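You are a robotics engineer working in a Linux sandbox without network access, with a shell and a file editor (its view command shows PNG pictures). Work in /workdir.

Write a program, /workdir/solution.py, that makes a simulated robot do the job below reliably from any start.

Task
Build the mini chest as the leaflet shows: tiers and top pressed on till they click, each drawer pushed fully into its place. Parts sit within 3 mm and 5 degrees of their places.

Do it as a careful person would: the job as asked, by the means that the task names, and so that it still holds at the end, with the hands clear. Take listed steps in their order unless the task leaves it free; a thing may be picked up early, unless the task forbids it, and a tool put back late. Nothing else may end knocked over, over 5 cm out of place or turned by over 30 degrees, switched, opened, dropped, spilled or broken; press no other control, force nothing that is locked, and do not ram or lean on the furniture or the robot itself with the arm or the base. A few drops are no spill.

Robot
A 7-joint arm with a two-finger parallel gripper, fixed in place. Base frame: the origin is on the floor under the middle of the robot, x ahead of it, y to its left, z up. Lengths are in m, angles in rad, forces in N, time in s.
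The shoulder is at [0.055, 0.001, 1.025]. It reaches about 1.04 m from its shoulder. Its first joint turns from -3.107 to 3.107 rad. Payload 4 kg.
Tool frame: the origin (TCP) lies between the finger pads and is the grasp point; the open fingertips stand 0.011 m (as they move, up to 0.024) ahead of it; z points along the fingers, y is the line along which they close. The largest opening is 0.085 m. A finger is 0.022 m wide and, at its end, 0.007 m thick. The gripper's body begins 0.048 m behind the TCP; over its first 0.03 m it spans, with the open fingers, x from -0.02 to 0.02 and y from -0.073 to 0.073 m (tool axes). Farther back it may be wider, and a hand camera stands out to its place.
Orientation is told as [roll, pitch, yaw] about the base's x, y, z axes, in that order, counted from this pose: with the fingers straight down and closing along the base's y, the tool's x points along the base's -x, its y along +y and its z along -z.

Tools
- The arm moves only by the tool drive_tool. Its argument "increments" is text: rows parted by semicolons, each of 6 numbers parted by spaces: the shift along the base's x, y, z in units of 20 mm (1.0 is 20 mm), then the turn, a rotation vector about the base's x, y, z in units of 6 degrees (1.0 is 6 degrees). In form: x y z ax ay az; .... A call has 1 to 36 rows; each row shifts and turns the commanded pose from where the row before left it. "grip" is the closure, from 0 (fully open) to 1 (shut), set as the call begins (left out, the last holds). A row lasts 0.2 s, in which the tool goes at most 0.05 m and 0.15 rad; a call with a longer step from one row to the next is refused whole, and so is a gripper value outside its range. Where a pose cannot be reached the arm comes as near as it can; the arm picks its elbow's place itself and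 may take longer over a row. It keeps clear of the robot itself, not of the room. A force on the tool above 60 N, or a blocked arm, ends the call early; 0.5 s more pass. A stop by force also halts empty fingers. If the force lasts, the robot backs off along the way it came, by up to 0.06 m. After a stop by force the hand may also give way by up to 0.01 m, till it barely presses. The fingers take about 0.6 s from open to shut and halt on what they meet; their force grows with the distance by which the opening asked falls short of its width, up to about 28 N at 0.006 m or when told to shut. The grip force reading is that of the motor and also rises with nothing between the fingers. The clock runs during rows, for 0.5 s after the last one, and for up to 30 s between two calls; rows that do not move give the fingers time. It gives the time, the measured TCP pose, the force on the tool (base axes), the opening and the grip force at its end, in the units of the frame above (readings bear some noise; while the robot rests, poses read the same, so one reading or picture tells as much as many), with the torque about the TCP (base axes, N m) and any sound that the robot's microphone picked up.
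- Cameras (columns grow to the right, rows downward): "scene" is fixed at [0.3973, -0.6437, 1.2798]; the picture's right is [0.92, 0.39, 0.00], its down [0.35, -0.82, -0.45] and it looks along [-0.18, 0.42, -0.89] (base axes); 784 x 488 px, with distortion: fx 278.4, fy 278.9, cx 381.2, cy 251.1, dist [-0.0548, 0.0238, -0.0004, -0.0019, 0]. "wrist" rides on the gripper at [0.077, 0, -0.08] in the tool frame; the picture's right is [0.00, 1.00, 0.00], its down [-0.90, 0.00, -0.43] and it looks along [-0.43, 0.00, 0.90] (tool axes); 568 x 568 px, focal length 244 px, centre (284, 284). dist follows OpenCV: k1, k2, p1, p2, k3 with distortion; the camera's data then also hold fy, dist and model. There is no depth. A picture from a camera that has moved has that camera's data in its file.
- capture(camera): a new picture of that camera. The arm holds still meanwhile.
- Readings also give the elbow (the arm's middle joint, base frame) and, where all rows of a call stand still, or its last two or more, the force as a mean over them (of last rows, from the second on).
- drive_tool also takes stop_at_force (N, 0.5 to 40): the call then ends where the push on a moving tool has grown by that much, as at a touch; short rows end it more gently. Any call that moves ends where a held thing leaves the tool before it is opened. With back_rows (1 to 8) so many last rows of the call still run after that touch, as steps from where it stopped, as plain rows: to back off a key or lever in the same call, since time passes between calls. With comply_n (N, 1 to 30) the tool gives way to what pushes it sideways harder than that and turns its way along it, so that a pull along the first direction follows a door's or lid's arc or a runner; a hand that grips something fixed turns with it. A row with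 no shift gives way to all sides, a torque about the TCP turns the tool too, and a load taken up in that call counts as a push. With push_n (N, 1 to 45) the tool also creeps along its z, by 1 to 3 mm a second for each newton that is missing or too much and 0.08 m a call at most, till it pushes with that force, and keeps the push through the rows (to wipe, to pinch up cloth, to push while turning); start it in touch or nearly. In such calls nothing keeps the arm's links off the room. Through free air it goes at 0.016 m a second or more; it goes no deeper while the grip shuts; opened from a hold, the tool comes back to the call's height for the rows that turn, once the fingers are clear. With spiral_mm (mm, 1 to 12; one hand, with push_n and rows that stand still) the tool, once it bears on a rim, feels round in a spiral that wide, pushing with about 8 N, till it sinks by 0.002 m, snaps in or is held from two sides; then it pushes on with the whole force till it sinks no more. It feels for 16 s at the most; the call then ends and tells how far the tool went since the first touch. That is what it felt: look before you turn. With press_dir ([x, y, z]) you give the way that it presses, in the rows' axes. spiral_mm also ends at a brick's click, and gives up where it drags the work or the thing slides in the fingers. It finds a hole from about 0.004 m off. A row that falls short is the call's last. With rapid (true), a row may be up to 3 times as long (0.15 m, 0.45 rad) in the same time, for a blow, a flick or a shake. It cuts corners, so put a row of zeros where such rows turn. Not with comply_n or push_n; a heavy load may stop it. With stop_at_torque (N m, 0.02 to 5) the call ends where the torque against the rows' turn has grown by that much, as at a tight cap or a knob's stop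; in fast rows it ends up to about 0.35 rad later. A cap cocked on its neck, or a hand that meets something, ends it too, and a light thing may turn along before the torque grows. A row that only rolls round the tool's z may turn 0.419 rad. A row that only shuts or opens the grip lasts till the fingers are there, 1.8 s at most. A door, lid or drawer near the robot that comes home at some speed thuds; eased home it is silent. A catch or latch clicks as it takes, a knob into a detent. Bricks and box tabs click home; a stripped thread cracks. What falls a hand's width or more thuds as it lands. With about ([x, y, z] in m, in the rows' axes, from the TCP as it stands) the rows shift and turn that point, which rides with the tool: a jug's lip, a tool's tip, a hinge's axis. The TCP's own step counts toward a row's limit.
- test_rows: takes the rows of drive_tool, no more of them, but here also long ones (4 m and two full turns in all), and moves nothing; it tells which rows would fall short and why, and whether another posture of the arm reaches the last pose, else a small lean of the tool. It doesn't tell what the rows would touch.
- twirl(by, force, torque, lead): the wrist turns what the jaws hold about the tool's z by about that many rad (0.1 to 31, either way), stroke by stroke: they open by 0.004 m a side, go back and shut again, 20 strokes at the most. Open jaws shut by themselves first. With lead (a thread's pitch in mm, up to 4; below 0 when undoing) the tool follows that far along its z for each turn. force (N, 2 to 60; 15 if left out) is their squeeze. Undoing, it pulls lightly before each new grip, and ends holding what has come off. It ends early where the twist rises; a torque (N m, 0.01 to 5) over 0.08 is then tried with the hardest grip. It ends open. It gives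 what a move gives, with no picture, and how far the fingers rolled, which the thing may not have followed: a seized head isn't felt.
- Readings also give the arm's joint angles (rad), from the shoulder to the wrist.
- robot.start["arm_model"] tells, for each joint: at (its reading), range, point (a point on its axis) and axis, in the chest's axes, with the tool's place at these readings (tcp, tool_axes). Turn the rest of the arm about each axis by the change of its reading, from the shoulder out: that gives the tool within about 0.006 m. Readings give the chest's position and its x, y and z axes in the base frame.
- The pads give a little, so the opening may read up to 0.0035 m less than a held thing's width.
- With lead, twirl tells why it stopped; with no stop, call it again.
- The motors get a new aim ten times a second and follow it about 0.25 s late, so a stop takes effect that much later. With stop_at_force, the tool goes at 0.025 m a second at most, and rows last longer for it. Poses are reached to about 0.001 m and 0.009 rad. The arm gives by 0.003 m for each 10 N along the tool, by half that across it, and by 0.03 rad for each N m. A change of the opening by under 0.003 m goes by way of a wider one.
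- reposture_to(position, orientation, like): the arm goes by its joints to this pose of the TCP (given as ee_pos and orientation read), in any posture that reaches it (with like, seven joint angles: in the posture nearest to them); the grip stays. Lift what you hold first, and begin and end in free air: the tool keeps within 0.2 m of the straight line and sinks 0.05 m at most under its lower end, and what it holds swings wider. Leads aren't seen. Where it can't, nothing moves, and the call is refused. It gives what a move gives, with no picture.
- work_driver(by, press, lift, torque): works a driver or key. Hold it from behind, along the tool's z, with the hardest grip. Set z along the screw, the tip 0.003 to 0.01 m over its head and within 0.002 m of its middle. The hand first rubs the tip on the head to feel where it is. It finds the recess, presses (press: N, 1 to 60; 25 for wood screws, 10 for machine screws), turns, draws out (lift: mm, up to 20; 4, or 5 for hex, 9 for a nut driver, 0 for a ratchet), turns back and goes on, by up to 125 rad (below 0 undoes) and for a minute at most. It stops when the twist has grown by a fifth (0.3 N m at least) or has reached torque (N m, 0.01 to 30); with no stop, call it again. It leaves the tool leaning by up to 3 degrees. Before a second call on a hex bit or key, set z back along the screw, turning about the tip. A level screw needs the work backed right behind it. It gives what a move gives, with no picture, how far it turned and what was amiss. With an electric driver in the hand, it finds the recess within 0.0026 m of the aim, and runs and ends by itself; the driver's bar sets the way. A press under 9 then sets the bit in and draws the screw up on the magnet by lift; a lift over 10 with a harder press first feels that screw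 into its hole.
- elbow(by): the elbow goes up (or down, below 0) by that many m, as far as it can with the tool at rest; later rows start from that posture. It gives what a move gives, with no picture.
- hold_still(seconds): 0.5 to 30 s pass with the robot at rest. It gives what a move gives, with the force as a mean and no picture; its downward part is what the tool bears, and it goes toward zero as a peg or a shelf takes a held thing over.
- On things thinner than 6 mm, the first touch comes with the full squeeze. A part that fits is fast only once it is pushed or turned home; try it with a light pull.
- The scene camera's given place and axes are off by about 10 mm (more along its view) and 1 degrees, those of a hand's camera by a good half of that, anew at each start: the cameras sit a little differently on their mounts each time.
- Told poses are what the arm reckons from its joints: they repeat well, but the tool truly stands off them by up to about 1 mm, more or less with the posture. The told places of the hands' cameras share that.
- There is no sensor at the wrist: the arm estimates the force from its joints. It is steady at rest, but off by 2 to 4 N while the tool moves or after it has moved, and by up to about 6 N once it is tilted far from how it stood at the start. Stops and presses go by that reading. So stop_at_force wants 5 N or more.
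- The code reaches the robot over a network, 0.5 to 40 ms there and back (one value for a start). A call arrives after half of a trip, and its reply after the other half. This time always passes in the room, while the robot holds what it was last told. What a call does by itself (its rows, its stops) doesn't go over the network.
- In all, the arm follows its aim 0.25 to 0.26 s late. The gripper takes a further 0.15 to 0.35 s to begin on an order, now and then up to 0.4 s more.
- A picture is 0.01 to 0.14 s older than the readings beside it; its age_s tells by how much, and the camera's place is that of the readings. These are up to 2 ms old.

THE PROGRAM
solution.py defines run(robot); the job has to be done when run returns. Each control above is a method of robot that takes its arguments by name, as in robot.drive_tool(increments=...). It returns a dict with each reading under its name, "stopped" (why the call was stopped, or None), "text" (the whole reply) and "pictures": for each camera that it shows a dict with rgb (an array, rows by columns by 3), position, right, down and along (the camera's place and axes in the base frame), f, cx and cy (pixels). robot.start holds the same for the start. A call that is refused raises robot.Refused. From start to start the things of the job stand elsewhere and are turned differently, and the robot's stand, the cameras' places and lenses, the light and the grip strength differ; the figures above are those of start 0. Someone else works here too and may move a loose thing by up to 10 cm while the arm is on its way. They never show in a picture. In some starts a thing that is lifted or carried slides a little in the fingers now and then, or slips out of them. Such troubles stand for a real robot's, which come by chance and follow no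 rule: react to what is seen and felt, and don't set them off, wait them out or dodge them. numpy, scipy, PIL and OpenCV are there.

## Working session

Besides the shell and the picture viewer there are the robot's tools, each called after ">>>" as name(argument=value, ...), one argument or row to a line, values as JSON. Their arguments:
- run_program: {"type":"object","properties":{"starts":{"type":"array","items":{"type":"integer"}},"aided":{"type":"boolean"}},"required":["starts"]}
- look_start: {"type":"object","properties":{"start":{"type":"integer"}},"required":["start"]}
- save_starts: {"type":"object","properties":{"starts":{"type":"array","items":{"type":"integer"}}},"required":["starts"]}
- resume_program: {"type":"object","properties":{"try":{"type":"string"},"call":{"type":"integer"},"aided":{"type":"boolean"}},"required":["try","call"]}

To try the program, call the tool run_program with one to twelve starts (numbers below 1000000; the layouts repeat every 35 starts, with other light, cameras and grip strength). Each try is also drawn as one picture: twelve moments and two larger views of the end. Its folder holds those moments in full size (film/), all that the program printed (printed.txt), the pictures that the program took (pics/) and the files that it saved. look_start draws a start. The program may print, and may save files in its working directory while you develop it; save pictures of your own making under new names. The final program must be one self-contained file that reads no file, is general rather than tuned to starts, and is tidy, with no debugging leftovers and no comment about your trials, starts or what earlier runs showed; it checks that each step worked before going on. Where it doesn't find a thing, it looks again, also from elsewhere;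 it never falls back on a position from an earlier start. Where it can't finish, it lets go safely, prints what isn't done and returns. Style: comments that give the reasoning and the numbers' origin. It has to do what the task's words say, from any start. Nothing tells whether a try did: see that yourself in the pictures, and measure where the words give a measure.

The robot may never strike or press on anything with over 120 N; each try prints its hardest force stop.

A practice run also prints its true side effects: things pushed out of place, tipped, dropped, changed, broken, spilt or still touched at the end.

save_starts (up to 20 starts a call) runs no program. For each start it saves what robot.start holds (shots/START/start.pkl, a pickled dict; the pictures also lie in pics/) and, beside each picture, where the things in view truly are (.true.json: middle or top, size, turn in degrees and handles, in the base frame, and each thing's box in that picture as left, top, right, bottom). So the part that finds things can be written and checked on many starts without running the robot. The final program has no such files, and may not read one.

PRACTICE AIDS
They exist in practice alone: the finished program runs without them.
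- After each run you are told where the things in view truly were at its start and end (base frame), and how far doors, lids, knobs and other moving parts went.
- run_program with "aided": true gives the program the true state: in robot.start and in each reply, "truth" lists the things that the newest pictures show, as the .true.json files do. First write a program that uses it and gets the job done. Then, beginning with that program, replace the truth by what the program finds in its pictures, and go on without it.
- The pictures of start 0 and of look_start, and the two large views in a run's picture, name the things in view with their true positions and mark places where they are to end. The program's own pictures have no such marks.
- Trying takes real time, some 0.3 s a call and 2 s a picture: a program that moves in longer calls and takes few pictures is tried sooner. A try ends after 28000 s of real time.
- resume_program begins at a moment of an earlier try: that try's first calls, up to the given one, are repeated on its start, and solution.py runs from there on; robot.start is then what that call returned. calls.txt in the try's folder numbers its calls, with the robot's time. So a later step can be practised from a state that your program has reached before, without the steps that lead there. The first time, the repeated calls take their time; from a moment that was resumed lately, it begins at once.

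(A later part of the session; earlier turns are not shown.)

```bash
cd /workdir; cat src/c_arm.py src/d_bench.py
```

```text
# ---------------------------------------------------------------------------
# Moving
# ---------------------------------------------------------------------------

# From the robot's arm model: the wrist lies 0.31 m behind the TCP, and the elbow's
# limits keep it between 0.244 and 0.735 m from the shoulder.
SHOULDER = np.array([0.055, 0.001, 1.025])
WRIST_BACK, NEAREST, FARTHEST = 0.31, 0.25, 0.72
MOST_ROWS = 36


def wrist_of(tool):
    return tool[:3, 3] - WRIST_BACK * tool[:3, 2] - SHOULDER


def in_reach(tool):
    return NEAREST <= np.linalg.norm(wrist_of(tool)) <= FARTHEST


def within_reach(tool):
    """The pose, drawn in or out on its level as far as the arm needs."""
    wrist = wrist_of(tool)
    level = np.linalg.norm(wrist[:2])
    least, most = np.sqrt(np.maximum(np.array([NEAREST, FARTHEST]) ** 2 - wrist[2] ** 2, 0.2 ** 2))
    return shift(*wrist[:2] * (np.clip(level, least, most) / level - 1)) @ tool


def heading_of(tool):
    """Where the side opposite the camera points; the same as the yaw for a part."""
    return np.arctan2(-tool[0, 1], tool[1, 1])


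def bearing_of(tool):
    return np.arctan2(*wrist_of(tool)[1::-1])


def twist_of(tool):
    """About the last joint's angle: zero with the camera on the side away from the robot."""
    return wrap(heading_of(tool) - bearing_of(tool) - np.pi)


def rows_along(start, path, step, turn_step):
    rows = []
    for goal in path:
        move = goal[:3, 3] - start[:3, 3]
        spin = Rotation.from_matrix(goal[:3, :3] @ start[:3, :3].T).as_rotvec()
        count = max(1, int(np.ceil(max(np.linalg.norm(move) / step, np.linalg.norm(spin) / turn_step))))
        rows += [" ".join(f"{v:.5f}" for v in np.r_[move / (20 * MM), spin / (6 * DEG)] / count)] * count
        start = goal
    return rows


class Arm:
    def __init__(self, robot):
        self.robot, self.reading = robot, robot.start
        self.aim = self.tool  # where the rows sent so far are reckoned to hold the tool
        self.mount = inverse(self.tool) @ camera_pose(robot.start["pictures"]["wrist"])
        self.balance = None  # the camera's white balance, once a view of the board has given it
        self.snaps = self.pops = 0  # how often a joint was heard to click home, and to let go
        self.jolted = False  # whether the chest may have been knocked since it was last seen

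    @property
    def tool(self):
        return shift(*self.reading["ee_pos"]) @ turn("xyz", self.reading["orientation"]) @ FINGERS_DOWN

    @property
    def gap(self):
        return self.reading["finger_gap"]

    def _listen(self, reply):
        heard = str(reply.get("heard", ""))
        self.snaps += heard.count("snap")
        self.pops += heard.count("pop")
        self.jolted |= "pop" in heard
        return reply

    def view(self):
        picture = self._listen(self.robot.capture(camera="wrist"))["pictures"]["wrist"]
        return View(picture, self.tool @ self.mount, self.tool, self.gap, self.balance)

    def move(self, *path, opening=None, step=40 * MM, rest=1, **options):
        """Goes through the poses, then rests for some rows. Returns why it stopped, or None."""
        path = [*path, *[path[-1]] * rest]
        rows = rows_along(self.aim, path, step, 8 * DEG)
        if opening is not None:
            options["grip"] = float(np.clip(1 - opening / MAX_GAP, 0, 1))
        for first in range(0, len(rows), MOST_ROWS):
            increments = ";".join(rows[first:first + MOST_ROWS])
            self.reading = self._listen(self.robot.drive_tool(increments=increments, **options))
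            if self.reading["stopped"]:
                break
        # A small miss is partly sag, which lasts, and partly the motors' steps of a tenth
        # of a degree, which do not. So the next move makes up for half of it only.
        small = not self.reading["stopped"] and self.miss(path[-1]) < 2.5 * MM
        self.aim = path[-1] @ nudge(0.5 * offset(path[-1], self.tool)) if small else self.tool
        return self.reading["stopped"]

    def miss(self, goal):
        return np.linalg.norm(goal[:3, 3] - self.tool[:3, 3])

    def set_fingers(self, opening):
        # Up to 0.75 s pass before the fingers start, and a whole stroke takes 0.6 s.
        self.move(self.aim, opening=opening, rest=3)

    def press(self, depth):
        """Aims this much lower for a moment; the arm's give makes 1.6 N or more of each millimetre.

        Under a load the hand also strains away from the robot, with a quarter of that load.
        Some 5 N sideways at its top pry the chest's joints open, so the press leans inwards.
        """
        start, bearing = self.aim, bearing_of(self.aim)
        low = shift(-0.15 * depth * np.cos(bearing), -0.15 * depth * np.sin(bearing), -depth) @ start
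        self.move(low, low, low, start, step=2 * MM)

    @property
    def contorted(self):
        """Whether the elbow has swung far aside or the wrist has flipped, as happens close to the robot."""
        _, _, upper_arm, _, forearm, _, _ = self.reading["joint angles"]
        return max(abs(upper_arm), abs(forearm)) > 60 * DEG

    def reposture(self, goal):
        """Goes there by the joints, ending with the elbow up and the wrist in the arm's plane."""
        orientation = Rotation.from_matrix((goal @ FINGERS_DOWN)[:3, :3]).as_euler("xyz")
        like = [float(bearing_of(goal)), 0.3, 0, 1.5, 0, 1.35, float(twist_of(goal))]
        try:
            self.reading = self._listen(self.robot.reposture_to(position=goal[:3, 3].tolist(),
                                                                orientation=orientation.tolist(), like=like))
        except self.robot.Refused:
            return False
        self.aim = self.tool
        return True

    def turns_to(self, goal):
        """The changes of heading that end at this pose's, the easiest for the last joint first.

        That joint ends at 175 degrees either way; a swing of the elbow adds some 35 more.
        """
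        *_, forearm, wrist, last = self.reading["joint angles"]
        now = twist_of(self.tool)
        now += 2 * np.pi * np.round((last + forearm * np.cos(wrist) - now) / (2 * np.pi))
        twists = [t for t in twist_of(goal) + 2 * np.pi * np.arange(-1, 2) if abs(t) < 215 * DEG]
        twists.sort(key=lambda t: abs(t) + 0.1 * abs(t - now))
        return [t - now + bearing_of(goal) - bearing_of(self.tool) for t in twists]

    def can_follow(self, path, then=()):
        stride = int(np.ceil(len(path) / (MOST_ROWS - 2 - len(then))))
        rows = rows_along(self.aim, [*path[::stride], path[-1], *then], np.inf, np.inf)
        return "would fall short" not in self._listen(self.robot.test_rows(increments=";".join(rows)))


def arc(start, goal):
    """Points between two poses that lead around the robot, not over it."""
    ends = [(np.hypot(x, y), np.arctan2(y, x), z) for x, y, z in (start[:3, 3] - SHOULDER, goal[:3, 3] - SHOULDER)]
    return [SHOULDER + (radius * np.cos(bearing), radius * np.sin(bearing), z)
            for radius, bearing, z in np.linspace(*ends, 10)[1:-1]]


def sweep(start, goal, turn_by, via=()):
    """Poses from start to goal, a row apart, with the heading changing by `turn_by`."""
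    line = np.array([start[:3, 3], *via, goal[:3, 3]])
    run = np.r_[0, np.cumsum(np.linalg.norm(np.diff(line[:, :2], axis=0), axis=1) + 1e-9)]
    level = turn("z", -heading_of(start)) @ pose(start[:3, :3])
    tilt = offset(level, turn("z", -heading_of(goal)) @ pose(goal[:3, :3]))
    count = int(np.ceil(max(run[-1] / (35 * MM), (abs(turn_by) + np.linalg.norm(tilt)) / (7.5 * DEG))))
    return [shift(*(np.interp(s * run[-1], run, axis) for axis in line.T))
            @ turn("z", heading_of(start) + s * turn_by) @ level @ nudge(s * tilt)
            for s in np.linspace(0, 1, count + 1)]


# ---------------------------------------------------------------------------
# What is where, and where there is room
# ---------------------------------------------------------------------------

LANES = boxes((-84, 84, -168, -45, 0, 200))[0]  # what the hand needs in front of the chest

ROUGH = spread(5, 5, 5, 5, 5, 6)       # a pose from an outline
TUMBLED = spread(6, 6, 6, 9, 9, 9)     # the same, where any side may be up
CLOSE = spread(3, 3, 3, 3, 3, 3)       # a pose from an earlier fit
FLAT = spread(2, 2, 0.4, 0.2, 0.2, 2)  # a thing that stands on the board


def clearance(points, obstacles):
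    """A lower bound of the distance from the points to some (pose, box); below zero inside."""
    least = np.inf
    for T, box in obstacles:
        local = apply(inverse(T), points)
        least = min(least, np.maximum(box[0] - local, local - box[1]).max(1).min())
    return least


def level_at(T, height):
    return shift(T[0, 3], T[1, 3], height) @ turn("z", heading_of(T))


def stance(shape, up):
    """The shape's pose on the origin with that axis upwards which is nearest to its direction `up`."""
    axis = up * (np.abs(up) == np.abs(up).max())
    turned = pose(Rotation.align_vectors([0, 0, 1], axis)[0].as_matrix())
    tips = apply(turned, shape.tips)
    return shift(*-(tips.min(0) + tips.max(0))[:2] / 2, -tips[:, 2].min()) @ turned


class Bench:
    """The chest as far as it is built, and the parts that are still loose."""

    def __init__(self, plinth):
        self.jig = self.chest = plinth
        self.level = plinth[2, 3]
        # Until the leaflet has been seen, it may stand anywhere behind the board.
        self.leaflet = (plinth @ shift(0, BOARD[1, 1], BOARD[0, 2]) @ SHEET_LEAN, SHEET_BOX * (1.5, 1, 1))
        self.built, self.height = PLINTH, PLINTH_HEIGHT
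        self.drawers = []       # (part, its place in the chest)
        self.demand = SURE_FIT  # the quality from which a loose part counts as seen
        self.loose = [Part("tier", row[0]) for row in LEAFLET] + [Part("top", "white")]
        self.loose += [Part("drawer", colour) for row in LEAFLET for colour in row[1:]]

    @property
    def seat(self):
        """Where the next tier or the top belongs."""
        return self.chest @ shift(z=self.height)

    def placed(self, but=None):
        return [part for part in self.loose if part.sure and part is not but]

    def ground(self):
        return [(self.jig, BOARD), (self.jig, TABLE)]

    def tall(self):
        return [self.leaflet, (self.chest, self.built.bounds)]

    def fixtures(self):
        """The leaflet, the jig, and the chest with its pegs and knobs."""
        top = self.built.bounds[1, 2] / MM
        chest = boxes((-68, 68, -45, 45, 0, min(top, self.height / MM)), *pegs(top - 6))
        knob = boxes((-7, 7, 0, 11, -7, 7))[0] + KNOB
        return [self.leaflet, (self.jig, JIG.bounds), *[(self.chest, box) for box in chest],
                *[(self.chest @ home, knob) for _, home in self.drawers]]

    def things(self, but=None):
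        return self.fixtures() + [(part.pose, part.shape.bounds) for part in self.placed(but)]

    def hiders(self, but=None):
        return [(self.built.bounds[None], self.chest),
                *[(part.shape.bounds[None], part.pose) for part in self.placed(but)]]

    # -- keeping track of the loose parts --

    def update(self, view, wanted=None):
        """Measures anew the known parts that show well, then looks for those that are unknown or gone."""
        for part in self.placed():
            ray = part.pose[:3, 3] - view.camera[:3, 3]
            steep = -ray[2] > 0.6 * np.linalg.norm(ray)
            if part is wanted or steep and Edges(view, part.shape, part.pose, self.hiders(part), 3).visible > 0.45:
                self._confirm(view, part)
        for part in self.loose:
            if not part.sure:
                self._search(view, part)

    def _measure(self, view, part, guess, scatter):
        others = self.hiders(part)
        found = fit(view, part.shape, guess, scatter, others)
        # One view is weak along its ray, so a part counts as flat on the board unless it shows otherwise.
        ray = found.pose[:3, 3] - view.camera[:3, 3]
        dropped = shift(*ray * (self.level - found.pose[2, 3]) / ray[2]) @ found.pose
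        flat = fit(view, part.shape, level_at(dropped, self.level), FLAT, others, rounds=1)
        found = flat if flat.quality > found.quality - 0.03 else found
        if part.kind != "top":
            found = right_way_round(view, part.shape, found, others, "yz" if part.fallen else "z")
        # A fit that has caught on the wrong wall hangs partly over something else.
        return found._replace(quality=found.quality * min(1, filling(view, part.shape, found.pose, others) / 0.85) ** 2)

    def _note(self, view, part, found):
        sharpness = found.visible / np.linalg.norm(found.pose[:3, 3] - view.camera[:3, 3])
        if not part.sure or sharpness > 0.8 * part.sharpness:
            part.pose, part.sharpness, part.seen_in = found.pose, sharpness, view
        part.sure = True

    def _confirm(self, view, part):
        found = self._measure(view, part, part.pose, CLOSE)
        if found.quality < self.demand + 0.08:
            found = max(found, self._measure(view, part, part.pose, 1.6 * ROUGH), key=lambda found: found.quality)
        if found.quality > self.demand:
            self._note(view, part, found)
        else:
            part.sure = False

    def _search(self, view, part):
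        on_pegs = [self.seat] if part.fallen and part.kind != "drawer" else []
        self._adopt(view, part, footprints(view, part.shape, part.colour, self.level, 6) + on_pegs)
        if part.fallen and not part.sure:
            # It may lie any way up, and on anything.
            known = [apply(other.pose, corners(other.shape.bounds)) for other in self.placed()
                     if other.colour == part.colour]
            for guesses in silhouettes(view, part.shape, part.colour, known, 40):
                fits = [fit(view, part.shape, guess, TUMBLED, self.hiders(part))
                        for guess in guesses if self._possible(part, guess, 30 * MM)]
                self._adopt(view, part, [found.pose for found in sorted(fits, key=lambda found: -found.quality)[:3]])

    def _adopt(self, view, part, guesses):
        fits = [self._measure(view, part, guess, ROUGH) for guess in guesses if self._possible(part, guess)]
        fits = [found for found in fits
                if found.quality > self.demand + 0.08 * (found.visible < 0.8) and found.visible > 0.45
                and self._possible(part, found.pose)]
        if fits:
            self._note(view, part, max(fits, key=lambda found: found.quality))
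            # Half of the white top looks much like a white drawer.
            for other in self.placed(part):
                other.sure = self._possible(other, other.pose)

    def _possible(self, part, T, slack=10 * MM):
        """Whether this part can be there: resting on something, and not inside what is at least as large."""
        core = apply(T, np.array([[0, 0, 8 * MM]]))
        x, y, _ = apply(inverse(self.jig), core)[0]
        larger = [(other.pose, other.shape.bounds) for other in self.placed(part)
                  if other.kind != "drawer" or part.kind == "drawer"]
        if not (abs(x) < 0.6 and -0.26 < y < 0.3 and clearance(core, larger + self.tall()) > 0):
            return False
        beneath = [(other.pose, other.shape.bounds) for other in self.loose if other is not part and other.pose is not None]
        sunk = apply(raised(T, -slack), part.shape.skin)
        return sunk[:, 2].min() > self.level + BOARD[0, 2] - 2 * slack \
            and clearance(sunk, self.ground() + self.fixtures() + beneath) < 0

    # -- ways for the hand --

    def route(self, start, goal, turn_by, body, loaded):
        """Up, across and down. `body` is the hand with its load, as points in tool axes.

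        A load goes low and around the chest, so that it has no long fall if it slips.
        """
        tops = [apply(part.pose, corners(part.shape.bounds))[:, 2].max() for part in self.placed()]
        floor = max([self.level + 30 * MM, *tops]) + 15 * MM
        vias = [()]
        if loaded:
            for end in (start, goal):
                x, _, z = apply(inverse(self.jig), end[:3, 3])
                vias.append([apply(self.jig, np.array([x, -0.135, z]))])
        ways = []
        for via in vias:
            poses = sweep(start, goal, turn_by, via)
            if loaded:
                poses = [raised(T, min(start[2, 3], goal[2, 3]) - T[2, 3]) for T in poses]
            heights = np.array([self.lifted_clear(T, body, floor)[2, 3] for T in poses])
            # The arm cuts corners, so it rises a row early and sinks a row late.
            heights = np.max([np.r_[heights[0], heights[:-1]], heights, np.r_[heights[1:], heights[-1]]], 0)
            way = [within_reach(raised(T, height - T[2, 3])) for T, height in zip(poses, heights)]
            ways.append((heights.max() + heights.mean() + 0.002 * len(way), way))
        way = min(ways, key=lambda entry: entry[0])[1]
        return [way[0], *way, way[-1], goal]

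    def lifted_clear(self, tool, body, floor=0.0):
        tool = raised(tool, max(0, floor - apply(tool, body)[:, 2].min()))
        while tool[2, 3] < self.level + 0.4 and clearance(apply(within_reach(tool), body), self.tall()) < 11 * MM:
            tool = raised(tool, 10 * MM)
        return tool

    def spots(self, part, shunned=()):
        """Free places on the board for this part, near and roomy ones first."""
        outline = skin(part.shape.bounds[None] * (1, 1, 0) + (0, 0, 5 * MM), 12 * MM)
        things = [*self.things(part), *shunned]
        spots = []
        for x, y, yaw in itertools.product(np.arange(-0.33, 0.34, 0.03), np.arange(-0.17, 0.06, 0.022),
                                           np.arange(0, 360, 30) * DEG):
            local = shift(x, y) @ turn("z", yaw)
            edge = apply(local, outline)[:, :2]
            if (edge > BOARD[0, :2]).all() and (edge < BOARD[1, :2]).all():
                spot = self.jig @ local
                # The table ends just before the board, so that edge is shunned like a thing.
                room = min(clearance(apply(spot, outline), things), edge[:, 1].min() - BOARD[0, 1])
                if room > 5 * MM:
                    way = np.linalg.norm((spot - part.pose)[:2, 3])
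                    spots.append((way + 0.03 * abs(wrap(heading_of(spot) - heading_of(part.pose)))
                                  - 8 * min(room, 25 * MM), spot))
        return [spot for _, spot in sorted(spots, key=lambda entry: entry[0])]


# ---------------------------------------------------------------------------
# Grips
# ---------------------------------------------------------------------------

class Grip:
    """The tool's pose in a part's frame. With a `final` grip the part can be built in."""

    def __init__(self, tip, heading, lean, width, final):
        self.width, self.opening = width * MM, (width + 13) * MM
        self.pose = shift(*np.array(tip) * MM) @ pointing(heading * DEG, lean * DEG) @ shift(z=-tip_ahead(self.width))
        self.pinch = shift(z=tip_ahead(self.width) - 6 * MM)  # the middle of what the pads bear on
        self.lean, self.final = lean * DEG, final
        self.failures = 0

    @property
    def skin(self):
        return hand_skin(self.opening)


def grips_for(kind):
    """Fingers astride a wall or around a drawer, leaning along it, and as deep as they go.

    A strong lean serves to reach far out, and to turn a fallen part upright.
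    """
    walls = [(np.eye(4), box) for box in shape_of(kind, "white").solid]
    height, floor = {"tier": (40, 3), "top": (18, 4), "drawer": (30, 3)}[kind]
    if kind == "drawer":
        holds = [(0, y, 90, 54, False) for y in (-25, 0, 25)] + [(x, 0, 90, 3, False) for x in (-25.5, 25.5)]
        holds += [(x, y, 0, width, False) for x in (-10, 0, 10) for y, width in ((41, 3), (-46.5, 14))]
    else:
        # Only from the divider does a press bear on all four pegs.
        holds = [(0, 2, 90, 5, True)] + [(x, 0, 90, 10, False) for x in (-63, 63)]
        holds += [(x, y, 0, 4, False) for x in (-30, 30) for y in ((43,) if kind == "tier" else (43, -43))]
    grips = []
    for (x, y, heading, width, final), lean, side in itertools.product(holds, range(-60, 61, 5), (0, 180)):
        # The fingertip's lower corner stays clear of the floor, and 9 mm or more below the rim.
        corner = 11 * abs(np.sin(lean * DEG))
        for z in np.arange(max(floor + 3.5 + corner, height - 26), height - 9 + corner):
            grip = Grip((x, y, z), heading + side, lean, width, final and abs(lean) <= 35)
            if clearance(apply(grip.pose, grip.skin), walls) > 3.4 * MM:
                # A drawer's front wall is held together with the knob, which a pad has to cover.
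                across, _, ahead = apply(inverse(grip.pose), KNOB)
                if width != 14 or abs(across) < 10 * MM and ahead < tip_ahead(grip.width) - 2 * MM:
                    grips.append(grip)
                break
    if kind == "drawer":
        # Held by its front, a drawer goes 50 mm into its bay. The lower the bay, the more the hand
        # has to lean to clear the chest; the nearer the chest, the less the arm lets it.
        grips += [Grip((0, y, 8 + 0.14 * lean), 90, lean, 54, True)
                  for y in (-25, -30) for lean in np.arange(10, 31, 2.5)]
        # From below and the front, to stand a drawer on its back end that lies upside down.
        grips += [Grip((0, -10, 17), 90 * side, lean * side, 54, False) for side in (-1, 1) for lean in (130, 140, 150)]
    return grips
```

```bash
cd /workdir; sed -n 1,340p src/e_job.py
```

```text
# ---------------------------------------------------------------------------
# The job
# ---------------------------------------------------------------------------

HOVER = 55 * MM      # above a grip: the fingertips clear the parts, and the camera sees them well
STAGING = 15 * MM    # between a drawer and the chest's face while it is lined up
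INSERTION = 50 * MM  # more than half a drawer, so that it stays when let go
TOUCH = 9            # N; the force reading drifts by up to 4 N while the arm moves
PUSH_LEAN = 30 * DEG  # keeps the hand's body off the chest while the fingertips are at its face
JOINTS = len(LEAFLET) + 1
# How far a view may correct the chest's pose: a clear one, and one in which a held part hides most of it.
CHEST_SEEN, CHEST_HIDDEN = spread(1.5, 1.2, 1.2, 0.15, 0.15, 0.4), spread(0.5, 0.5, 0.4, 0.1, 0.1, 0.2)


def backed_off(tool, distance):
    return within_reach(tool @ shift(z=-distance))


def looking_at(point, heading, lean, distance, aside=0.0):
    """The tool pose that has the point in the middle of what the fingers leave of the picture."""
    return within_reach(shift(*point) @ pointing(heading, lean) @ shift(-77 * MM, aside, 80 * MM - distance))


def drawn_out(home, gap):
    """A drawer's pose in line with its bay, its back `gap` before the face, midway between floor and rail."""
    return shift(home[0, 3], -HALF_DEPTH - gap - DRAWER_HALF, home[2, 3] + 1 * MM)


class Builder:
    def __init__(self, robot):
        self.robot, self.arm = robot, Arm(robot)
        self.bench = None
        self.chance = np.random.default_rng(0)  # lets a second attempt differ from the first
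        self.grips = {kind: grips_for(kind) for kind in ("tier", "top", "drawer")}
        self.held = self.grip = self.in_hand = None  # the part, the grip, the part's pose in tool axes
        self.snaps_before = 0  # the clicks heard up to the last finished joint

    # -- moving about --

    @property
    def body(self):
        """The hand with its load, as points in tool axes."""
        if self.held:
            return np.r_[self.grip.skin, apply(self.in_hand, self.held.shape.skin)]
        return hand_skin(MAX_GAP)

    def way_to(self, goal, then=()):
        """A route to the goal from which the poses `then` are in reach too, or None."""
        for turn_by in self.arm.turns_to(goal):
            if self.bench:
                way = self.bench.route(self.arm.tool, goal, turn_by, self.body, bool(self.held))
            else:
                way = [within_reach(T) for T in sweep(self.arm.tool, goal, turn_by, arc(self.arm.tool, goal))]
            if self.arm.can_follow(way, then):
                return way
        return None

    def travel(self, goal, then=(), opening=None):
        way = self.way_to(goal, then)
        if way is None:
            raise Trouble("the arm finds no way there")
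        self.go(*way, opening=opening, rest=2)

    def go(self, *path, **options):
        """A move on which nothing should be met."""
        stopped = self.move(*path, **options)
        if stopped or self.arm.miss(path[-1]) > 8 * MM:
            self.arm.jolted = True
            raise Trouble(f"a move fell short ({stopped})")

    def move(self, *path, **options):
        stopped = self.arm.move(*path, **options)
        self.check_hold()
        return stopped

    def check_hold(self):
        # The pads give by up to 3.5 mm; shut on nothing, the fingers read zero.
        if self.held and self.arm.gap < max(self.grip.width - 6 * MM, 0.8 * MM):
            part, self.held = self.held, None
            part.pose, part.fallen = level_at(self.arm.tool @ self.in_hand, self.bench.level), True
            raise Trouble(f"the {part} slipped out of the fingers")

    def straighten(self):
        """Rows cannot undo a contorted posture. The joints can, high up and in front of the board.

        With the fingers leaning outwards the wrist is nearly straight, so it flips with little swing.
        """
        free = shift(*SHOULDER[:2], self.bench.level + 0.35) @ turn("z", bearing_of(self.bench.jig)) @ shift(0.43)
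        tool = self.arm.tool
        self.arm.move(within_reach(raised(tool, free[2, 3] - tool[2, 3])), rest=0)
        for lean in np.array([30, 40, 35, 50]) * DEG:
            outwards = free @ turn("y", -lean)
            self.arm.move(outwards @ pointing(np.pi + twist_of(tool)))
            if self.arm.miss(free) < 0.05 and self.arm.reposture(outwards @ pointing(np.pi)):
                return

    def look(self, wanted=None):
        view = self.arm.view()
        self.bench.update(view, wanted)
        return view

    # -- finding things --

    def board_places(self):
        """Where to look for the plinth: the board as the scene camera sees it, then all around."""
        picture = self.robot.start["pictures"]["scene"]
        grid = level_grid(SHOULDER, 1.0, 0.01)
        blue = View(picture, camera_pose(picture)).plan("board", grid, TABLE_HEIGHT)
        blue *= np.abs(np.linalg.norm(grid - SHOULDER[:2], axis=2) - 0.6) < 0.3
        blue = cv2.GaussianBlur(blue.astype(np.float32), (0, 0), 14)
        x, y = grid[np.unravel_index(blue.argmax(), blue.shape)] - SHOULDER[:2]
        for bearing in np.arctan2(y, x) + np.array([0, 25, -25, 55, -55, 85, -85]) * DEG:
            yield bearing, np.r_[SHOULDER[:2] + 0.57 * np.array([np.cos(bearing), np.sin(bearing)]), TABLE_HEIGHT]

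    def find_plinth(self):
        for bearing, point in self.board_places():
            try:
                self.travel(looking_at(point, bearing + np.pi, 0, 0.4), opening=MAX_GAP)
            except Trouble:
                continue
            view = self.arm.view()
            found = plinth_in(view, [guess for height in TABLE_HEIGHT + np.array([0, -0.03, 0.03])
                                     for guess in footprints(view, PLINTH, "white", height, 5)])
            if found.quality > GOOD_FIT and found.visible > 0.8:
                return view, level_at(found.pose, found.pose[2, 3])
        raise Trouble("the plinth is nowhere to be seen")

    def calibrate(self):
        """The camera is up to a centimetre off its told place; five views of the plinth tell where it is.

        They differ in heading, lean, distance and place in the picture, as otherwise an
        error of the mount could pass for one of the plinth.
        """
        self.bench = self.arm.balance = None
        first, plinth = self.find_plinth()
        self.bench, self.arm.balance = Bench(plinth), first.balance
        if self.arm.contorted:
            self.straighten()
        views = [first]
        for heading, lean, distance, aside in ((-70, 0, 0.19, 0.11), (0, -25, 0.22, 0),
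                                               (70, 0, 0.19, -0.11), (150, 25, 0.2, 0)):
            heading = bearing_of(plinth) + np.pi + (heading + self.chance.uniform(-10, 10)) * DEG
            self.travel(looking_at(plinth[:3, 3], heading, lean * DEG, distance, aside))
            views.append(self.arm.view())
        fits = [plinth_in(view, [plinth, *footprints(view, PLINTH, "white", plinth[2, 3], 3)]) for view in views]
        if min(found.quality for found in fits) < GOOD_FIT - 0.1:
            raise Trouble("the plinth does not show well enough to calibrate the camera")
        poses = [found.pose for found in fits]
        mount, plinth, miss = calibrate(views, poses, self.arm.mount, plinth)
        if miss > 0.5:
            raise Trouble("the views of the plinth do not agree")
        self.arm.mount, self.bench = mount, Bench(plinth)
        sheet = leaflet_in(views, plinth)
        if sheet is not None:
            self.bench.leaflet = (sheet, SHEET_BOX)
        for view in views:
            self.bench.update(view)

    def look_down(self, x, y, height, heading=0.0):
        """A look at a point of the board, if the arm gets there."""
        jig = self.bench.jig
        goal = looking_at(apply(jig, np.array([x, y, 0])), heading_of(jig) - np.pi / 2 + heading, 0, height)
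        way = self.way_to(goal)
        if way:
            self.go(*way, opening=MAX_GAP, rest=2)
            self.look()

    def survey(self):
        """Looks until all loose parts are known: where each was last, along the board, then from aside."""
        for part in self.bench.loose:
            if not part.sure and part.pose is not None:
                self.look_down(*apply(inverse(self.bench.jig), part.pose[:3, 3])[:2], 0.3)
        looks = [(x, -0.04, 0.33, np.pi / 2) for x in (0.32, 0.1, -0.14, -0.36)]
        looks += [(x, y, 0.27) for y, side in ((0.07, 1), (-0.15, -1)) for x in side * np.linspace(-0.4, 0.4, 4)]
        while not all(part.sure for part in self.bench.loose):
            if not looks:
                # In poor light even a true fit may fall short; or the part has been knocked over.
                for part in self.bench.loose:
                    part.fallen |= not part.sure
                self.bench.demand = max(self.bench.demand - 0.05, GOOD_FIT + 0.05)
                return
            self.look_down(*looks.pop(0))

    # -- taking and putting down --

    def ranked(self, part, T, grips):
        """Those of the grips that reach the part at pose T and leave room, as (cost, grip), best first."""
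        things, ranks = self.bench.things(part), []
        for grip in grips:
            tool = T @ grip.pose
            if in_reach(tool) and tool[2, 2] < -np.cos(65 * DEG):
                hand = apply(tool, grip.skin)
                room = clearance(hand, things)
                if room > 3 * MM and clearance(hand, self.bench.ground()) > MM:
                    stretch = max(0, np.linalg.norm(wrist_of(tool)) - 0.675)
                    strain = max(0, abs(twist_of(tool)) - 150 * DEG)
                    lean = max(abs(grip.lean), np.arccos(min(-tool[2, 2], 1)))
                    ranks.append((lean + 10 * stretch + strain + 50 * max(0, 10 * MM - room)
                                  + 0.3 * (not grip.final) + 0.5 * grip.failures, grip))
        return sorted(ranks, key=lambda entry: entry[0])

    def choices(self, parts, grips):
        ranks = [(cost, part, grip) for part in parts if part.sure
                 for cost, grip in self.ranked(part, part.pose, grips)]
        return [(part, grip) for _, part, grip in sorted(ranks, key=lambda entry: entry[0])]

    def approach(self, part, grip):
        tool = part.pose @ grip.pose
        return self.way_to(within_reach(raised(tool, HOVER)), [tool])

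    def take(self, part, grip, way):
        """Follows the way to above the part, measures it from there and grips it."""
        self.go(*way, opening=MAX_GAP, rest=2)
        expected, part.sharpness = part.pose, 0.0
        if self.look(part) is not part.seen_in or not part.sure:
            part.sure = False
            raise Trouble(f"the {part} is not where it was")
        if part.kind == "top" and expected[:3, 0] @ part.pose[:3, 0] < 0:
            part.pose = part.pose @ HALF_TURN
        moved = offset(expected, part.pose)
        if np.linalg.norm(moved[:3]) > 15 * MM or np.linalg.norm(moved[3:]) > 12 * DEG \
                or not self.ranked(part, part.pose, [grip]):
            raise Trouble(f"the {part} lies otherwise than it seemed")
        tool = part.pose @ grip.pose
        ready = backed_off(tool, 45 * MM)
        self.go(ready, opening=grip.opening, rest=3)
        self.move(tool, stop_at_force=TOUCH)
        if self.arm.miss(tool) > 4 * MM:
            grip.failures += 1
            self.arm.move(ready)
            raise Trouble(f"the fingers met something on the way to the {part}")
        self.arm.set_fingers(0)
        if not max(grip.width - 5 * MM, 0.8 * MM) < self.arm.gap < grip.width + 3 * MM:
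            grip.failures += 1
            self.arm.set_fingers(grip.opening)
            self.arm.move(ready)
            raise Trouble(f"the fingers did not close on the {part}")
        self.held, self.grip, self.in_hand = part, grip, inverse(self.arm.tool) @ part.pose
        part.sure = False
        if part.kind == "drawer" and clearance(apply(part.pose, part.shape.skin), self.bench.tall()[1:]) < -2 * MM:
            # Lifted while it sticks in a bay, a drawer would tip the chest.
            self.move(shift(*-(self.depth_in_bay() + 5 * MM) * part.pose[:3, 1]) @ tool, stop_at_force=TOUCH)

    def carrying(self, T):
        """The tool pose that has the held part at T."""
        return T @ inverse(self.in_hand)

    def find_held(self, view):
        """The part in the fingers, where it may have slid down and swung about their closing line."""
        shape, expected, pinch = self.held.shape, view.tool @ self.in_hand, view.tool @ self.grip.pinch
        found = fit(view, shape, expected, CLOSE)
        across = np.abs(self.grip.pose[:3, 1])
        play = np.r_[(9 - 7.5 * across) * MM, (1.5 + 8.5 * across) * DEG]
        for swing in np.arange(-100, 101, 20) * DEG:
            slid = fit(view, shape, raised(pinch @ turn("y", swing) @ inverse(pinch) @ expected, -8 * MM), play)
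            if support(view, shape, slid.pose) > support(view, shape, found.pose) + 0.01:
                found = slid
        return right_way_round(view, shape, found, (), "yz") if self.held.kind == "drawer" else found

    def measure_held(self, must_show=True):
        """A small slide in the fingers is allowed for; a large one makes another grip of it. Returns the view."""
        view = self.arm.view()
        found = self.find_held(view)
        if found.quality > GOOD_FIT:
            self.in_hand = inverse(view.tool) @ found.pose
        elif must_show:
            raise Trouble(f"the {self.held} does not show in the fingers")
        slide = offset(self.grip.pose, inverse(self.in_hand))
        if np.linalg.norm(slide[:3]) > 9 * MM or np.linalg.norm(slide[3:]) > 6 * DEG:
            self.grip = copy.copy(self.grip)
            self.grip.pose = inverse(self.in_hand)
            raise Trouble(f"the {self.held} does not sit in the fingers as it was taken")
        return view

    def let_go(self):
        part, self.held = self.held, None
        self.arm.set_fingers(self.grip.opening)
        return part

    def put_down(self, spots):
        """Sets the held part down on the spot with the shortest way; if there is none, right below."""
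        ways = [(self.way_to(within_reach(raised(self.carrying(spot), 45 * MM)), [self.carrying(spot)]), spot)
                for spot in spots]
        ways = [(way, spot) for way, spot in ways if way]
        if ways:
            way, spot = min(ways, key=lambda entry: len(entry[0]))
            self.go(*way, rest=2)
            self.measure_held(must_show=False)
        else:
            spot = self.arm.tool @ self.in_hand
            spot = raised(spot, self.bench.level - apply(spot, self.held.shape.tips)[:, 2].min())
        tool = self.carrying(spot)
        self.move(raised(tool, 20 * MM), raised(tool, -0.5 * MM), stop_at_force=6)
        part = self.let_go()
        part.pose, part.sure, part.sharpness = spot, True, 0.0
        self.go(backed_off(self.arm.tool, 45 * MM))

    def spots_for(self, part, spots, *grip_sets, most_twist=np.pi):
        """A few of the spots, well apart, at which a grip of each set reaches the part."""
        def reached(spot, grips):
            return any(self.ranked(part, spot, [grip]) for grip in grips if abs(twist_of(spot @ grip.pose)) <= most_twist)

        chosen = []
        for spot in spots:
            apart = all(np.linalg.norm(offset(other, spot) * (1, 1, 0, 0, 0, 0.08)) > 0.1 for other in chosen)
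            if apart and all(reached(spot, grips) for grips in grip_sets):
                chosen.append(spot)
                if len(chosen) == 4:
                    break
        return chosen

    def relocate(self, parts, finals):
        """Moves one of the parts to a place where one of the grips `finals` can take it.

        One that lies upside down only gets as far as onto its end.
        """
        grips = self.grips[parts[0].kind]
        shunned = [(self.bench.jig, LANES)] * (parts[0].kind == "drawer")
        free = {part: self.bench.spots(part, shunned) for part in parts if part.sure}
        for part, grip in self.choices(parts, grips)[:25]:
            if abs(grip.lean) < 90 * DEG:
                spots = self.spots_for(part, free[part], [grip], finals, most_twist=165 * DEG)
            else:
                on_end = stance(part.shape, np.array([0, -1, 0]))
                spots = self.spots_for(part, [spot @ on_end for spot in free[part]], [grip], grips)
            way = spots and self.approach(part, grip)
            if way:
                self.take(part, grip, way)
                self.put_down(spots)
                return
        for part in parts:
            part.sure = False
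        raise Trouble(f"no grip reaches the {parts[0]}")

    def final_grips(self, kind, places):
        """The grips that can hold such a part at all the poses `places` at the chest."""
        fixtures = self.bench.ground() + self.bench.fixtures()
        rooms = {grip: min(clearance(apply(T @ grip.pose, grip.skin), fixtures) for T in places)
                 for grip in self.grips[kind] if grip.final and all(in_reach(T @ grip.pose) for T in places)}
        least = 4 * MM if max(rooms.values(), default=0) > 4 * MM else 1.5 * MM
```

```bash
cd /workdir; sed -n 340,660p src/e_job.py; cat dev/hook.py
```

```text
        least = 4 * MM if max(rooms.values(), default=0) > 4 * MM else 1.5 * MM
        return [grip for grip, room in rooms.items() if room > least]

    def fetch(self, parts, places):
        """Takes one of these like parts with a grip that also serves at the poses `places`."""
        finals = self.final_grips(parts[0].kind, places)
        for _ in range(3):
            if not any(part.sure for part in parts):
                raise Trouble(f"no {parts[0]} is to be seen")
            for part, grip in self.choices(parts, finals):
                if grip not in finals:
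                    continue
                if not self.way_to(places[0] @ grip.pose, [T @ grip.pose for T in places[1:]]):
                    finals.remove(grip)
                    continue
                way = self.approach(part, grip)
                if way:
                    return self.take(part, grip, way)
            if not finals:
                break
            self.relocate(parts, finals)
        raise Trouble(f"the {parts[0]} cannot be taken so that it can be built in")

    # -- tiers and top --

    def before_chest(self, view):
        """What hides some of the chest in this view."""
        others = [(part.shape.solid, self.bench.chest @ home) for part, home in self.bench.drawers]
        others += [(JIG.solid, self.bench.jig), *self.bench.hiders()[1:]]
        if self.held:
            others.append((self.held.shape.solid, view.tool @ self.in_hand))
        return others

    def track_chest(self, view, scatter):
        """The plinth has play in its jig, and the arm's own error differs with its posture."""
        found = fit(view, self.bench.built, self.bench.chest, scatter, self.before_chest(view))
        # The hand shades the chest, and this near its known pose a weak fit is a true one too.
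        if found.quality > GOOD_FIT - 0.1:
            self.bench.chest = found.pose
        return found.quality

    def look_past_held(self, tool):
        """From this pose the held part hides the chest, so the hand draws back to show its top."""
        heading = heading_of(tool)
        back = np.array([np.cos(heading), np.sin(heading), 0])
        # From 110 mm off the chest's middle, the camera sees about half of that top.
        distance = max(0, 110 * MM + (tool @ self.arm.mount - self.bench.chest)[:3, 3] @ back)
        way = self.way_to(within_reach(self.bench.lifted_clear(shift(*distance * back) @ tool, self.body)))
        if way:
            self.go(*way, rest=2)
            self.track_chest(self.measure_held(), CHEST_SEEN)

    def click_on(self):
        """Lines the held part up with the pegs, lowers it onto them and presses till it clicks."""
        def tool(height, aside=np.eye(4)):
            return self.carrying(self.bench.seat @ aside @ shift(z=height))

        snaps = self.arm.snaps
        # The holes leave the pegs less than a millimetre, so later tries feel around by that much.
        for x, y in ((0, 0), (0, 0), (1, 0), (-1, 0), (0, 1), (0, -1)):
            aside = shift(x * MM, y * MM)
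            self.look_past_held(tool(PEG_HEIGHT + 25 * MM))
            self.travel(tool(PEG_HEIGHT + 12 * MM), [tool(0)])
            self.track_chest(self.measure_held(), CHEST_HIDDEN)
            # On the pegs the part comes to rest 1 mm high, and some 5 N take it the rest of the way.
            for height in (PEG_HEIGHT + 6 * MM, PEG_HEIGHT + 2 * MM, 1 * MM):
                self.move(tool(height, aside), step=4 * MM)
            if self.arm.miss(tool(1 * MM, aside)) < 2.5 * MM:
                for depth in (6 * MM, 10 * MM):
                    if self.arm.snaps == snaps:
                        self.arm.press(depth)
            if self.arm.snaps > snaps:
                return
            self.move(raised(self.arm.tool, 20 * MM))
        raise Trouble(f"the {self.held} does not click on")

    def stack(self, kind, colour):
        def fell_home():
            """A part that slips right above the pegs may click on by itself, and must not be lifted then."""
            return self.arm.snaps > self.snaps_before and np.linalg.norm((part.pose - bench.seat)[:3, 3]) < 5 * MM

        bench = self.bench
        part = next(part for part in bench.loose if (part.kind, part.colour) == (kind, colour))
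        if not (part.sure and fell_home()):
            self.fetch([part], [raised(bench.seat, PEG_HEIGHT + gap) for gap in (12 * MM, 0)])
            if not fell_home():
                self.click_on()
            self.let_go()
            self.arm.move(backed_off(self.arm.tool, 45 * MM))
        self.snaps_before = self.arm.snaps
        bench.loose.remove(part)
        bench.built = bench.built.joined(part.shape, np.array([0, 0, bench.height]))
        bench.height += TIER_HEIGHT

    # -- drawers --

    def look_at_chest(self):
        """From the front and above, the hand leaning as it does with a drawer."""
        chest = self.bench.chest
        self.travel(within_reach(chest @ shift(0, -0.1, 0.2) @ pointing(np.pi / 2, 22 * DEG)), opening=MAX_GAP)
        view = self.look()
        # Where the chest is not, its edges find a quality under 0.2.
        self.arm.jolted = self.track_chest(view, CHEST_SEEN) < 0.25
        if self.arm.jolted:
            raise Trouble("the chest no longer stands in its jig")
        return view

    def clear_lane(self, home, colour):
        """Moves aside what lies in the way to this bay, and returns the drawers to choose from.

        A drawer that belongs in the bay may stay, and is then the only choice.
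        """
        lane = LANES * (0.6, 1, 1) + home[:3, 3] * (1, 0, 1) - (0, 0, 8 * MM)
        for _ in range(len(self.bench.loose) + 1):
            inside = [part for part in self.bench.placed()
                      if clearance(apply(part.pose, part.shape.skin), [(self.bench.chest, lane)]) < 0]
            wrong = [part for part in inside if part.colour != colour]
            if not wrong and len(inside) < 2:
                return inside or [part for part in self.bench.loose if part.colour == colour]
            self.relocate(wrong or inside, [grip for grip in self.grips["drawer"] if grip.final and grip.lean > 20 * DEG])
        raise Trouble("the way to the bay stays blocked")

    def depth_in_bay(self):
        """How far the back of the held drawer is behind the chest's face."""
        drawer = inverse(self.bench.chest) @ self.arm.tool @ self.in_hand
        return apply(drawer, np.array([0, DRAWER_HALF, 15 * MM]))[1] + HALF_DEPTH

    def chest_tilt(self, view):
        """How far the chest is tipped back over its hind edge."""
        def match(tilt):
            T = self.bench.chest @ shift(y=HALF_DEPTH) @ turn("x", -tilt) @ shift(y=-HALF_DEPTH)
            return Edges(view, self.bench.built, T, self.before_chest(view), 3).nearest(1.5)[1].mean()

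        return max(np.arange(0, 6, 0.25) * DEG, key=match)

    def withdraw(self, distance):
        self.arm.move(shift(*-distance * self.bench.chest[:3, 1]) @ self.arm.tool, step=10 * MM)

    def enter(self, home):
        """Lines the held drawer up with its bay and puts it half in."""
        def tool(gap, aside=np.eye(4)):
            return self.carrying(self.bench.chest @ aside @ drawn_out(home, gap))

        self.travel(raised(tool(STAGING), 20 * MM), [tool(STAGING), tool(-INSERTION)])
        self.go(tool(STAGING), stop_at_force=TOUCH)
        # Rounded edges guide a drawer in from about 1.5 mm off, so later tries feel around by that much.
        for x, z in ((0, 0), (0, 0), (1.5, 0), (-1.5, 0), (0, 1.5), (0, -1.5)):
            aside = shift(x * MM, 0, z * MM)
            self.track_chest(self.measure_held(), CHEST_HIDDEN)
            if not self.arm.can_follow([tool(STAGING)], [tool(-INSERTION)]):
                raise Trouble(f"the arm cannot line the {self.held} up with its bay")
            for gap in (9, 6, 3):
                self.move(tool(gap * MM, aside), step=10 * MM)
            # A drawer that misses may tip the chest before it is felt, so a picture has to tell.
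            stopped = self.move(tool(-6 * MM, aside), stop_at_force=6, step=2 * MM)
            if not stopped and self.chest_tilt(self.arm.view()) * (home[2, 3] + 15 * MM) < 2.5 * MM:
                self.move(tool(-INSERTION, aside), stop_at_force=TOUCH, step=5 * MM)
                if self.arm.miss(tool(-INSERTION, aside)) < 6 * MM:
                    return
            self.withdraw(self.depth_in_bay() + STAGING)
        raise Trouble(f"the {self.held} does not go into its bay")

    def insert(self, home, colour):
        bench = self.bench
        parts = self.clear_lane(home, colour)
        self.fetch(parts, [bench.chest @ drawn_out(home, gap) for gap in (STAGING, -INSERTION)])
        part = self.held
        try:
            self.enter(home)
        except Trouble:
            # Whatever comes next starts upwards, so the hand first has to come out of the bay.
            there = offset(bench.chest @ home, self.arm.tool @ self.in_hand)
            depth = self.depth_in_bay()
            if np.abs(there[[0, 2]]).max() > 10 * MM or depth < 0:
                raise
            self.withdraw(depth + STAGING)
            if self.held:
                raise
        bench.loose.remove(part)
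        bench.drawers.append((part, home))
        if self.held:
            self.let_go()
            self.push_home(home, self.grip.lean, home[1, 3] - drawn_out(home, -INSERTION)[1, 3], 1.5 * MM)

    def fingertip_at(self, point, lean=PUSH_LEAN):
        """The tool pose that has the leading edge of the shut fingers at this point of the chest."""
        return self.bench.chest @ shift(*point) @ pointing(np.pi / 2, lean) @ shift(11 * MM, 0, -tip_ahead(0))

    def push_home(self, home, lean, out, beyond):
        """Pushes the knob with shut fingers, from `out` before its place to `beyond` it."""
        def tool(y):
            return self.fingertip_at(home[:3, 3] + KNOB + (0, y, 0), lean)

        self.go(tool(-out - 8 * MM), step=15 * MM)
        self.arm.set_fingers(0)
        if not self.move(tool(-4 * MM), stop_at_force=TOUCH, step=5 * MM):
            self.move(tool(beyond), stop_at_force=6, step=1.5 * MM)
        self.withdraw(20 * MM)

    def standing_out(self, view, part, home):
        """How far a drawer stands out of its place; infinite if its edges do not show."""
        chest = self.bench.chest
        others = [(self.bench.built.solid, chest)]
        fits = [fit(view, part.shape, chest @ home @ shift(y=-out), spread(0.7, 4, 0.7, 0.5, 0.5, 0.5), others)
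                for out in np.array([0, 10, 20, 30, 40]) * MM]
        found = max(fits, key=lambda found: found.quality)
        return -offset(chest @ home, found.pose)[1] if found.quality > GOOD_FIT else np.inf

    def close(self, part, home, view):
        """Checks in the view that the drawer is home, and pushes again if not. Returns the last view."""
        bench = self.bench
        for beyond in (2.5 * MM, 3.5 * MM, None):
            if filling(view, part.shape, bench.chest @ home, [(bench.built.solid, bench.chest)]) < 0.5:
                bench.drawers = [entry for entry in bench.drawers if entry[0] is not part]
                bench.loose.append(part)
                raise Trouble(f"the {part} is not in its bay")
            out = self.standing_out(view, part, home)
            if out < 2 * MM:
                return view
            if beyond:
                out = min(out, 2 * DRAWER_HALF)
                self.travel(self.fingertip_at(home[:3, 3] + KNOB - (0, out + 12 * MM, 0)), opening=0)
                self.push_home(home, PUSH_LEAN, out, beyond)
                view = self.look_at_chest()
        raise Trouble(f"the {part} does not go fully home")

    def fill(self, row, side, colour):
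        home = shift(side * BAY_X, DRAWER_HOME, PLINTH_HEIGHT + row * TIER_HEIGHT + BAY_FLOOR)
        if not any(np.allclose(home, place) for _, place in self.bench.drawers):
            self.insert(home, colour)
        self.close(*self.bench.drawers[-1], self.look_at_chest())

    def finish(self):
        """Presses again where a joint may have let go, then checks all drawers once more.

        A joint clicks only when its own part is pressed: the top on its divider, a tier
        through the knob of a drawer.
        """
        bench = self.bench
        # Where the fingers' leading edge is when their slanted end touches.
        points = [np.array([0, 15 * MM, bench.built.bounds[1, 2] + 11 * MM])]
        points += [home[:3, 3] + KNOB + (0, 7 * MM, 10 * MM) for _, home in bench.drawers[::-2]]
        for point in points:
            if self.arm.snaps - self.arm.pops < JOINTS:
                before = self.fingertip_at(np.array([point[0], -80 * MM, point[2] + 5 * MM]))
                self.travel(before, opening=0)
                self.go(self.fingertip_at(point + (0, 0, 5 * MM)), self.fingertip_at(point), step=10 * MM)
                self.arm.press(5 * MM)
                self.go(self.fingertip_at(point + (0, 0, 5 * MM)), before, step=10 * MM)
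        view = self.look_at_chest()
        for part, home in bench.drawers:
            view = self.close(part, home, view)
        if self.arm.snaps - self.arm.pops < JOINTS:
            raise Trouble("a joint was heard to let go and does not click again")

    # -- the whole --

    def set_aside(self):
        """Sets the held part down upright; if it has swung too far for that, on the face that hangs lowest."""
        with contextlib.suppress(Trouble):
            self.measure_held()
        part = self.held
        part.pose = self.arm.tool @ self.in_hand
        upright, tipped = self.bench.spots(part), stance(part.shape, part.pose[2, :3])
        self.put_down(self.spots_for(part, upright, [self.grip])
                      or self.spots_for(part, [spot @ tipped for spot in upright], [self.grip], self.grips[part.kind]))

    def recover(self, thorough):
        """Puts down what the hand holds, finds what is lost, and if `thorough` sees all parts anew."""
        if self.held:
            self.set_aside()
        if self.arm.contorted:
            self.straighten()
        if thorough:
            for part in self.bench.loose:
                part.sure = False
        self.survey()
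        if self.arm.jolted:
            self.look_at_chest()

    def persist(self, name, step, *arguments):
        for attempt in range(12):
            try:
                if self.bench and step != self.calibrate:
                    self.recover(thorough=attempt % 4 == 3)
                step(*arguments)
                return True
            except (Trouble, self.robot.Refused) as trouble:
                print(f"{name}: {trouble}")
        return False

    def give_up(self):
        """Sets down what the hand still holds, and lifts the hand clear."""
        with contextlib.suppress(Trouble, self.robot.Refused):
            if self.held:
                self.set_aside()
        with contextlib.suppress(Trouble, self.robot.Refused):
            if self.held:
                self.put_down([])
        self.arm.move(raised(self.arm.tool, 80 * MM), stop_at_force=TOUCH)

    def build(self):
        steps = [("finding the plinth", self.calibrate)]
        steps += [(f"{row[0]} tier", self.stack, "tier", row[0]) for row in LEAFLET]
        steps += [("top", self.stack, "top", "white"), ("look at the chest", self.look_at_chest)]
        steps += [(f"{('left', 'right')[side > 0]} drawer of row {row + 1}", self.fill, row, side, colour)
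                  for row in range(3) for side, colour in zip((-1, 1), LEAFLET[row][1:])]
        steps.append(("last check", self.finish))
        for done, step in enumerate(steps):
            if not self.persist(*step):
                self.give_up()
                print("Not done:", ", ".join(name for name, *_ in steps[done:]))
                return
        print("The chest is built.")


def run(robot):
    Builder(robot).build()


# ======================= development hook =======================
import pickle as _pk, time as _tm, traceback as _tb
_LOG=open('log.txt','w'); _V=[]; _B=[None]
def _log(*a):
    b=_B[0]; print('%6.1f'%(b.arm.reading.get('time',0) if b else 0),*a,file=_LOG); _LOG.flush()
def _p(T,ref=None):
    b=_B[0]
    if ref is None: ref=b.bench.jig if b.bench else np.eye(4)
    D=inverse(ref)@T; e=Rotation.from_matrix(D[:3,:3]).as_euler('xyz',degrees=True)
    return '(%.1f %.1f %.1f | %.1f %.1f %.1f)'%(*(D[:3,3]*1000),*e)
_print=print
def print(*a,**k):
    if 'file' not in k: _log('PRINT',*a)
    _print(*a,**k)
_view=Arm.view
def _v(self):
    v=_view(self); v.index=len(_V); _V.append(dict(tool=v.tool,gap=v.gap,camera=v.camera,fits=[],pic={k:x for k,x in v.picture.items() if k!='rgb'})); _log('view',v.index); return v
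Arm.view=_v
_H=[]; _li=Arm._listen
def _l(self,reply):
    if reply.get('heard'): _H.append(str(reply['heard'])); _log('HEARD',reply['heard'])
    return _li(self,reply)
Arm._listen=_l
_mv=Arm.move
def _m(self,*path,**o):
    t=_tm.time(); _H.clear(); r=_mv(self,*path,**o); R=self.reading
    b=_B[0]; ref=b.bench.jig[:3,:3] if b.bench else np.eye(3)
    _log('  move',len(path),{k:(round(v,4) if isinstance(v,float) else v) for k,v in o.items()},'at',np.round((ref.T@(self.tool[:3,3]-(b.bench.jig[:3,3] if b.bench else 0)))*1000,1),'err',np.round(ref.T@(self.tool[:3,3]-path[-1][:3,3])*1000,1),'F',np.round(ref.T@np.array(R['ft_force']),1),'gap',R['finger_gap'],'q',np.round(R['joint angles'],1)[[2,4,5,6]],' '.join(_H).upper(),(r or '')[:70],'%.1fs'%(_tm.time()-t))
    return r
Arm.move=_m
_cf=Arm.can_follow
def _c(self,path,then=()):
    t=_tm.time(); r=_cf(self,path,then); _log('  test',r,'%.1fs'%(_tm.time()-t)); return r
Arm.can_follow=_c
def _wrap(cls,name,after=None,before=None):
    f=getattr(cls,name)
    def g(self,*a,**k):
        if before: before(self,*a,**k)
        r=f(self,*a,**k)
        if after: after(self,r,*a,**k)
        return r
    setattr(cls,name,g)
def _rec(view,tag,shape,f):
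    if hasattr(view,'index'): _V[view.index]['fits'].append((tag,(shape.solid,shape.tints,shape.points,shape.along),f.pose,f.quality))
_wrap(Bench,'_measure',lambda s,r,view,part,g,sc:(_log('    meas',part,'q %.2f vis %.2f fill %.2f'%(r.quality,r.visible,filling(view,part.shape,r.pose,s.hiders(part))),_p(r.pose,s.jig),'search' if sc is ROUGH else ''),_rec(view,str(part),part.shape,r)))
_wrap(Builder,'take',before=lambda s,part,grip,way:_log('TAKE',part,_p(part.pose),'grip w',round(grip.width*1000),'lean',round(grip.lean/DEG,1),'final',grip.final))
_wrap(Builder,'put_down',before=lambda s,spots:_log('PUT',s.held,[_p(x) for x in spots]))
_fit=fit; _all=[]
def fit(*a,**k):
    r=_fit(*a,**k); _all.append(r); return r
_mh=Builder.find_held
def _h(s,view):
    _all.clear(); f=_mh(s,view)
    _log('    held q %.2f vis %.2f'%f[1:],_p(inverse(view.tool)@f.pose,inverse(s.grip.pose)),'in chest',_p(f.pose,s.bench.chest),' '.join('%.2f'%x.quality for x in _all)); _rec(view,'held',s.held.shape,f)
    return f
Builder.find_held=_h
_wrap(Builder,'track_chest',lambda s,r,view,*a:(_log('    chest q %.2f vis %.2f'%_all[-1][1:],_p(_all[-1].pose)),_rec(view,'chest',s.bench.built,_all[-1])))
_wrap(Builder,'chest_tilt',lambda s,r,view:_log('    TILT %.2f'%(r/DEG)))
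_wrap(Builder,'standing_out',lambda s,r,view,part,home:_log('OUT',part,round(r*1000,1),'fill %.2f'%filling(view,part.shape,s.bench.chest@home,[(s.bench.built.solid,s.bench.chest)])))
_wrap(Arm,'reposture',lambda s,r,g:_log('REPOSTURE',r,s.reading['joint angles'],s.reading['stopped'],round(s.miss(g)*1000)))
_wrap(Arm,'press',before=lambda s,d:_log('PRESS',d))
_wrap(Builder,'calibrate',lambda s,r:_log('CAL',_p(s.bench.jig,np.eye(4)),_p(s.arm.mount,_M0[0]),'leaflet',_p(s.bench.leaflet[0])))
_wrap(Builder,'persist',before=lambda s,name,*a:_log('STEP',name,'cpu %.0f wall %.0f'%(_tm.process_time(),_tm.time()-_T0)))
_tr=[0]; _MAXTR=14
def print(*a,**k):
    if 'file' not in k:
        _log('PRINT',*a)
        if ': ' in str(a[0]) and 'Traceback' not in str(a[0]):
            _tr[0]+=1
            if _tr[0]>_MAXTR: raise RuntimeError('too many troubles')
    _print(*a,**k)
np.set_printoptions(suppress=True)
_M0=[None]; _T0=_tm.time()
def run(robot):
    b=_B[0]=Builder(robot); _M0[0]=b.arm.mount
    try: b.build()
    except Exception as e: _log(_tb.format_exc()); _print('EXC',repr(e))
    _log('JOINTS',b.arm.snaps,b.arm.pops); _print('joints',b.arm.snaps,b.arm.pops)
    _log('END cpu %.0f wall %.0f'%(_tm.process_time(),_tm.time()-_T0))
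    _pk.dump(_V,open('views.pkl','wb'))
```

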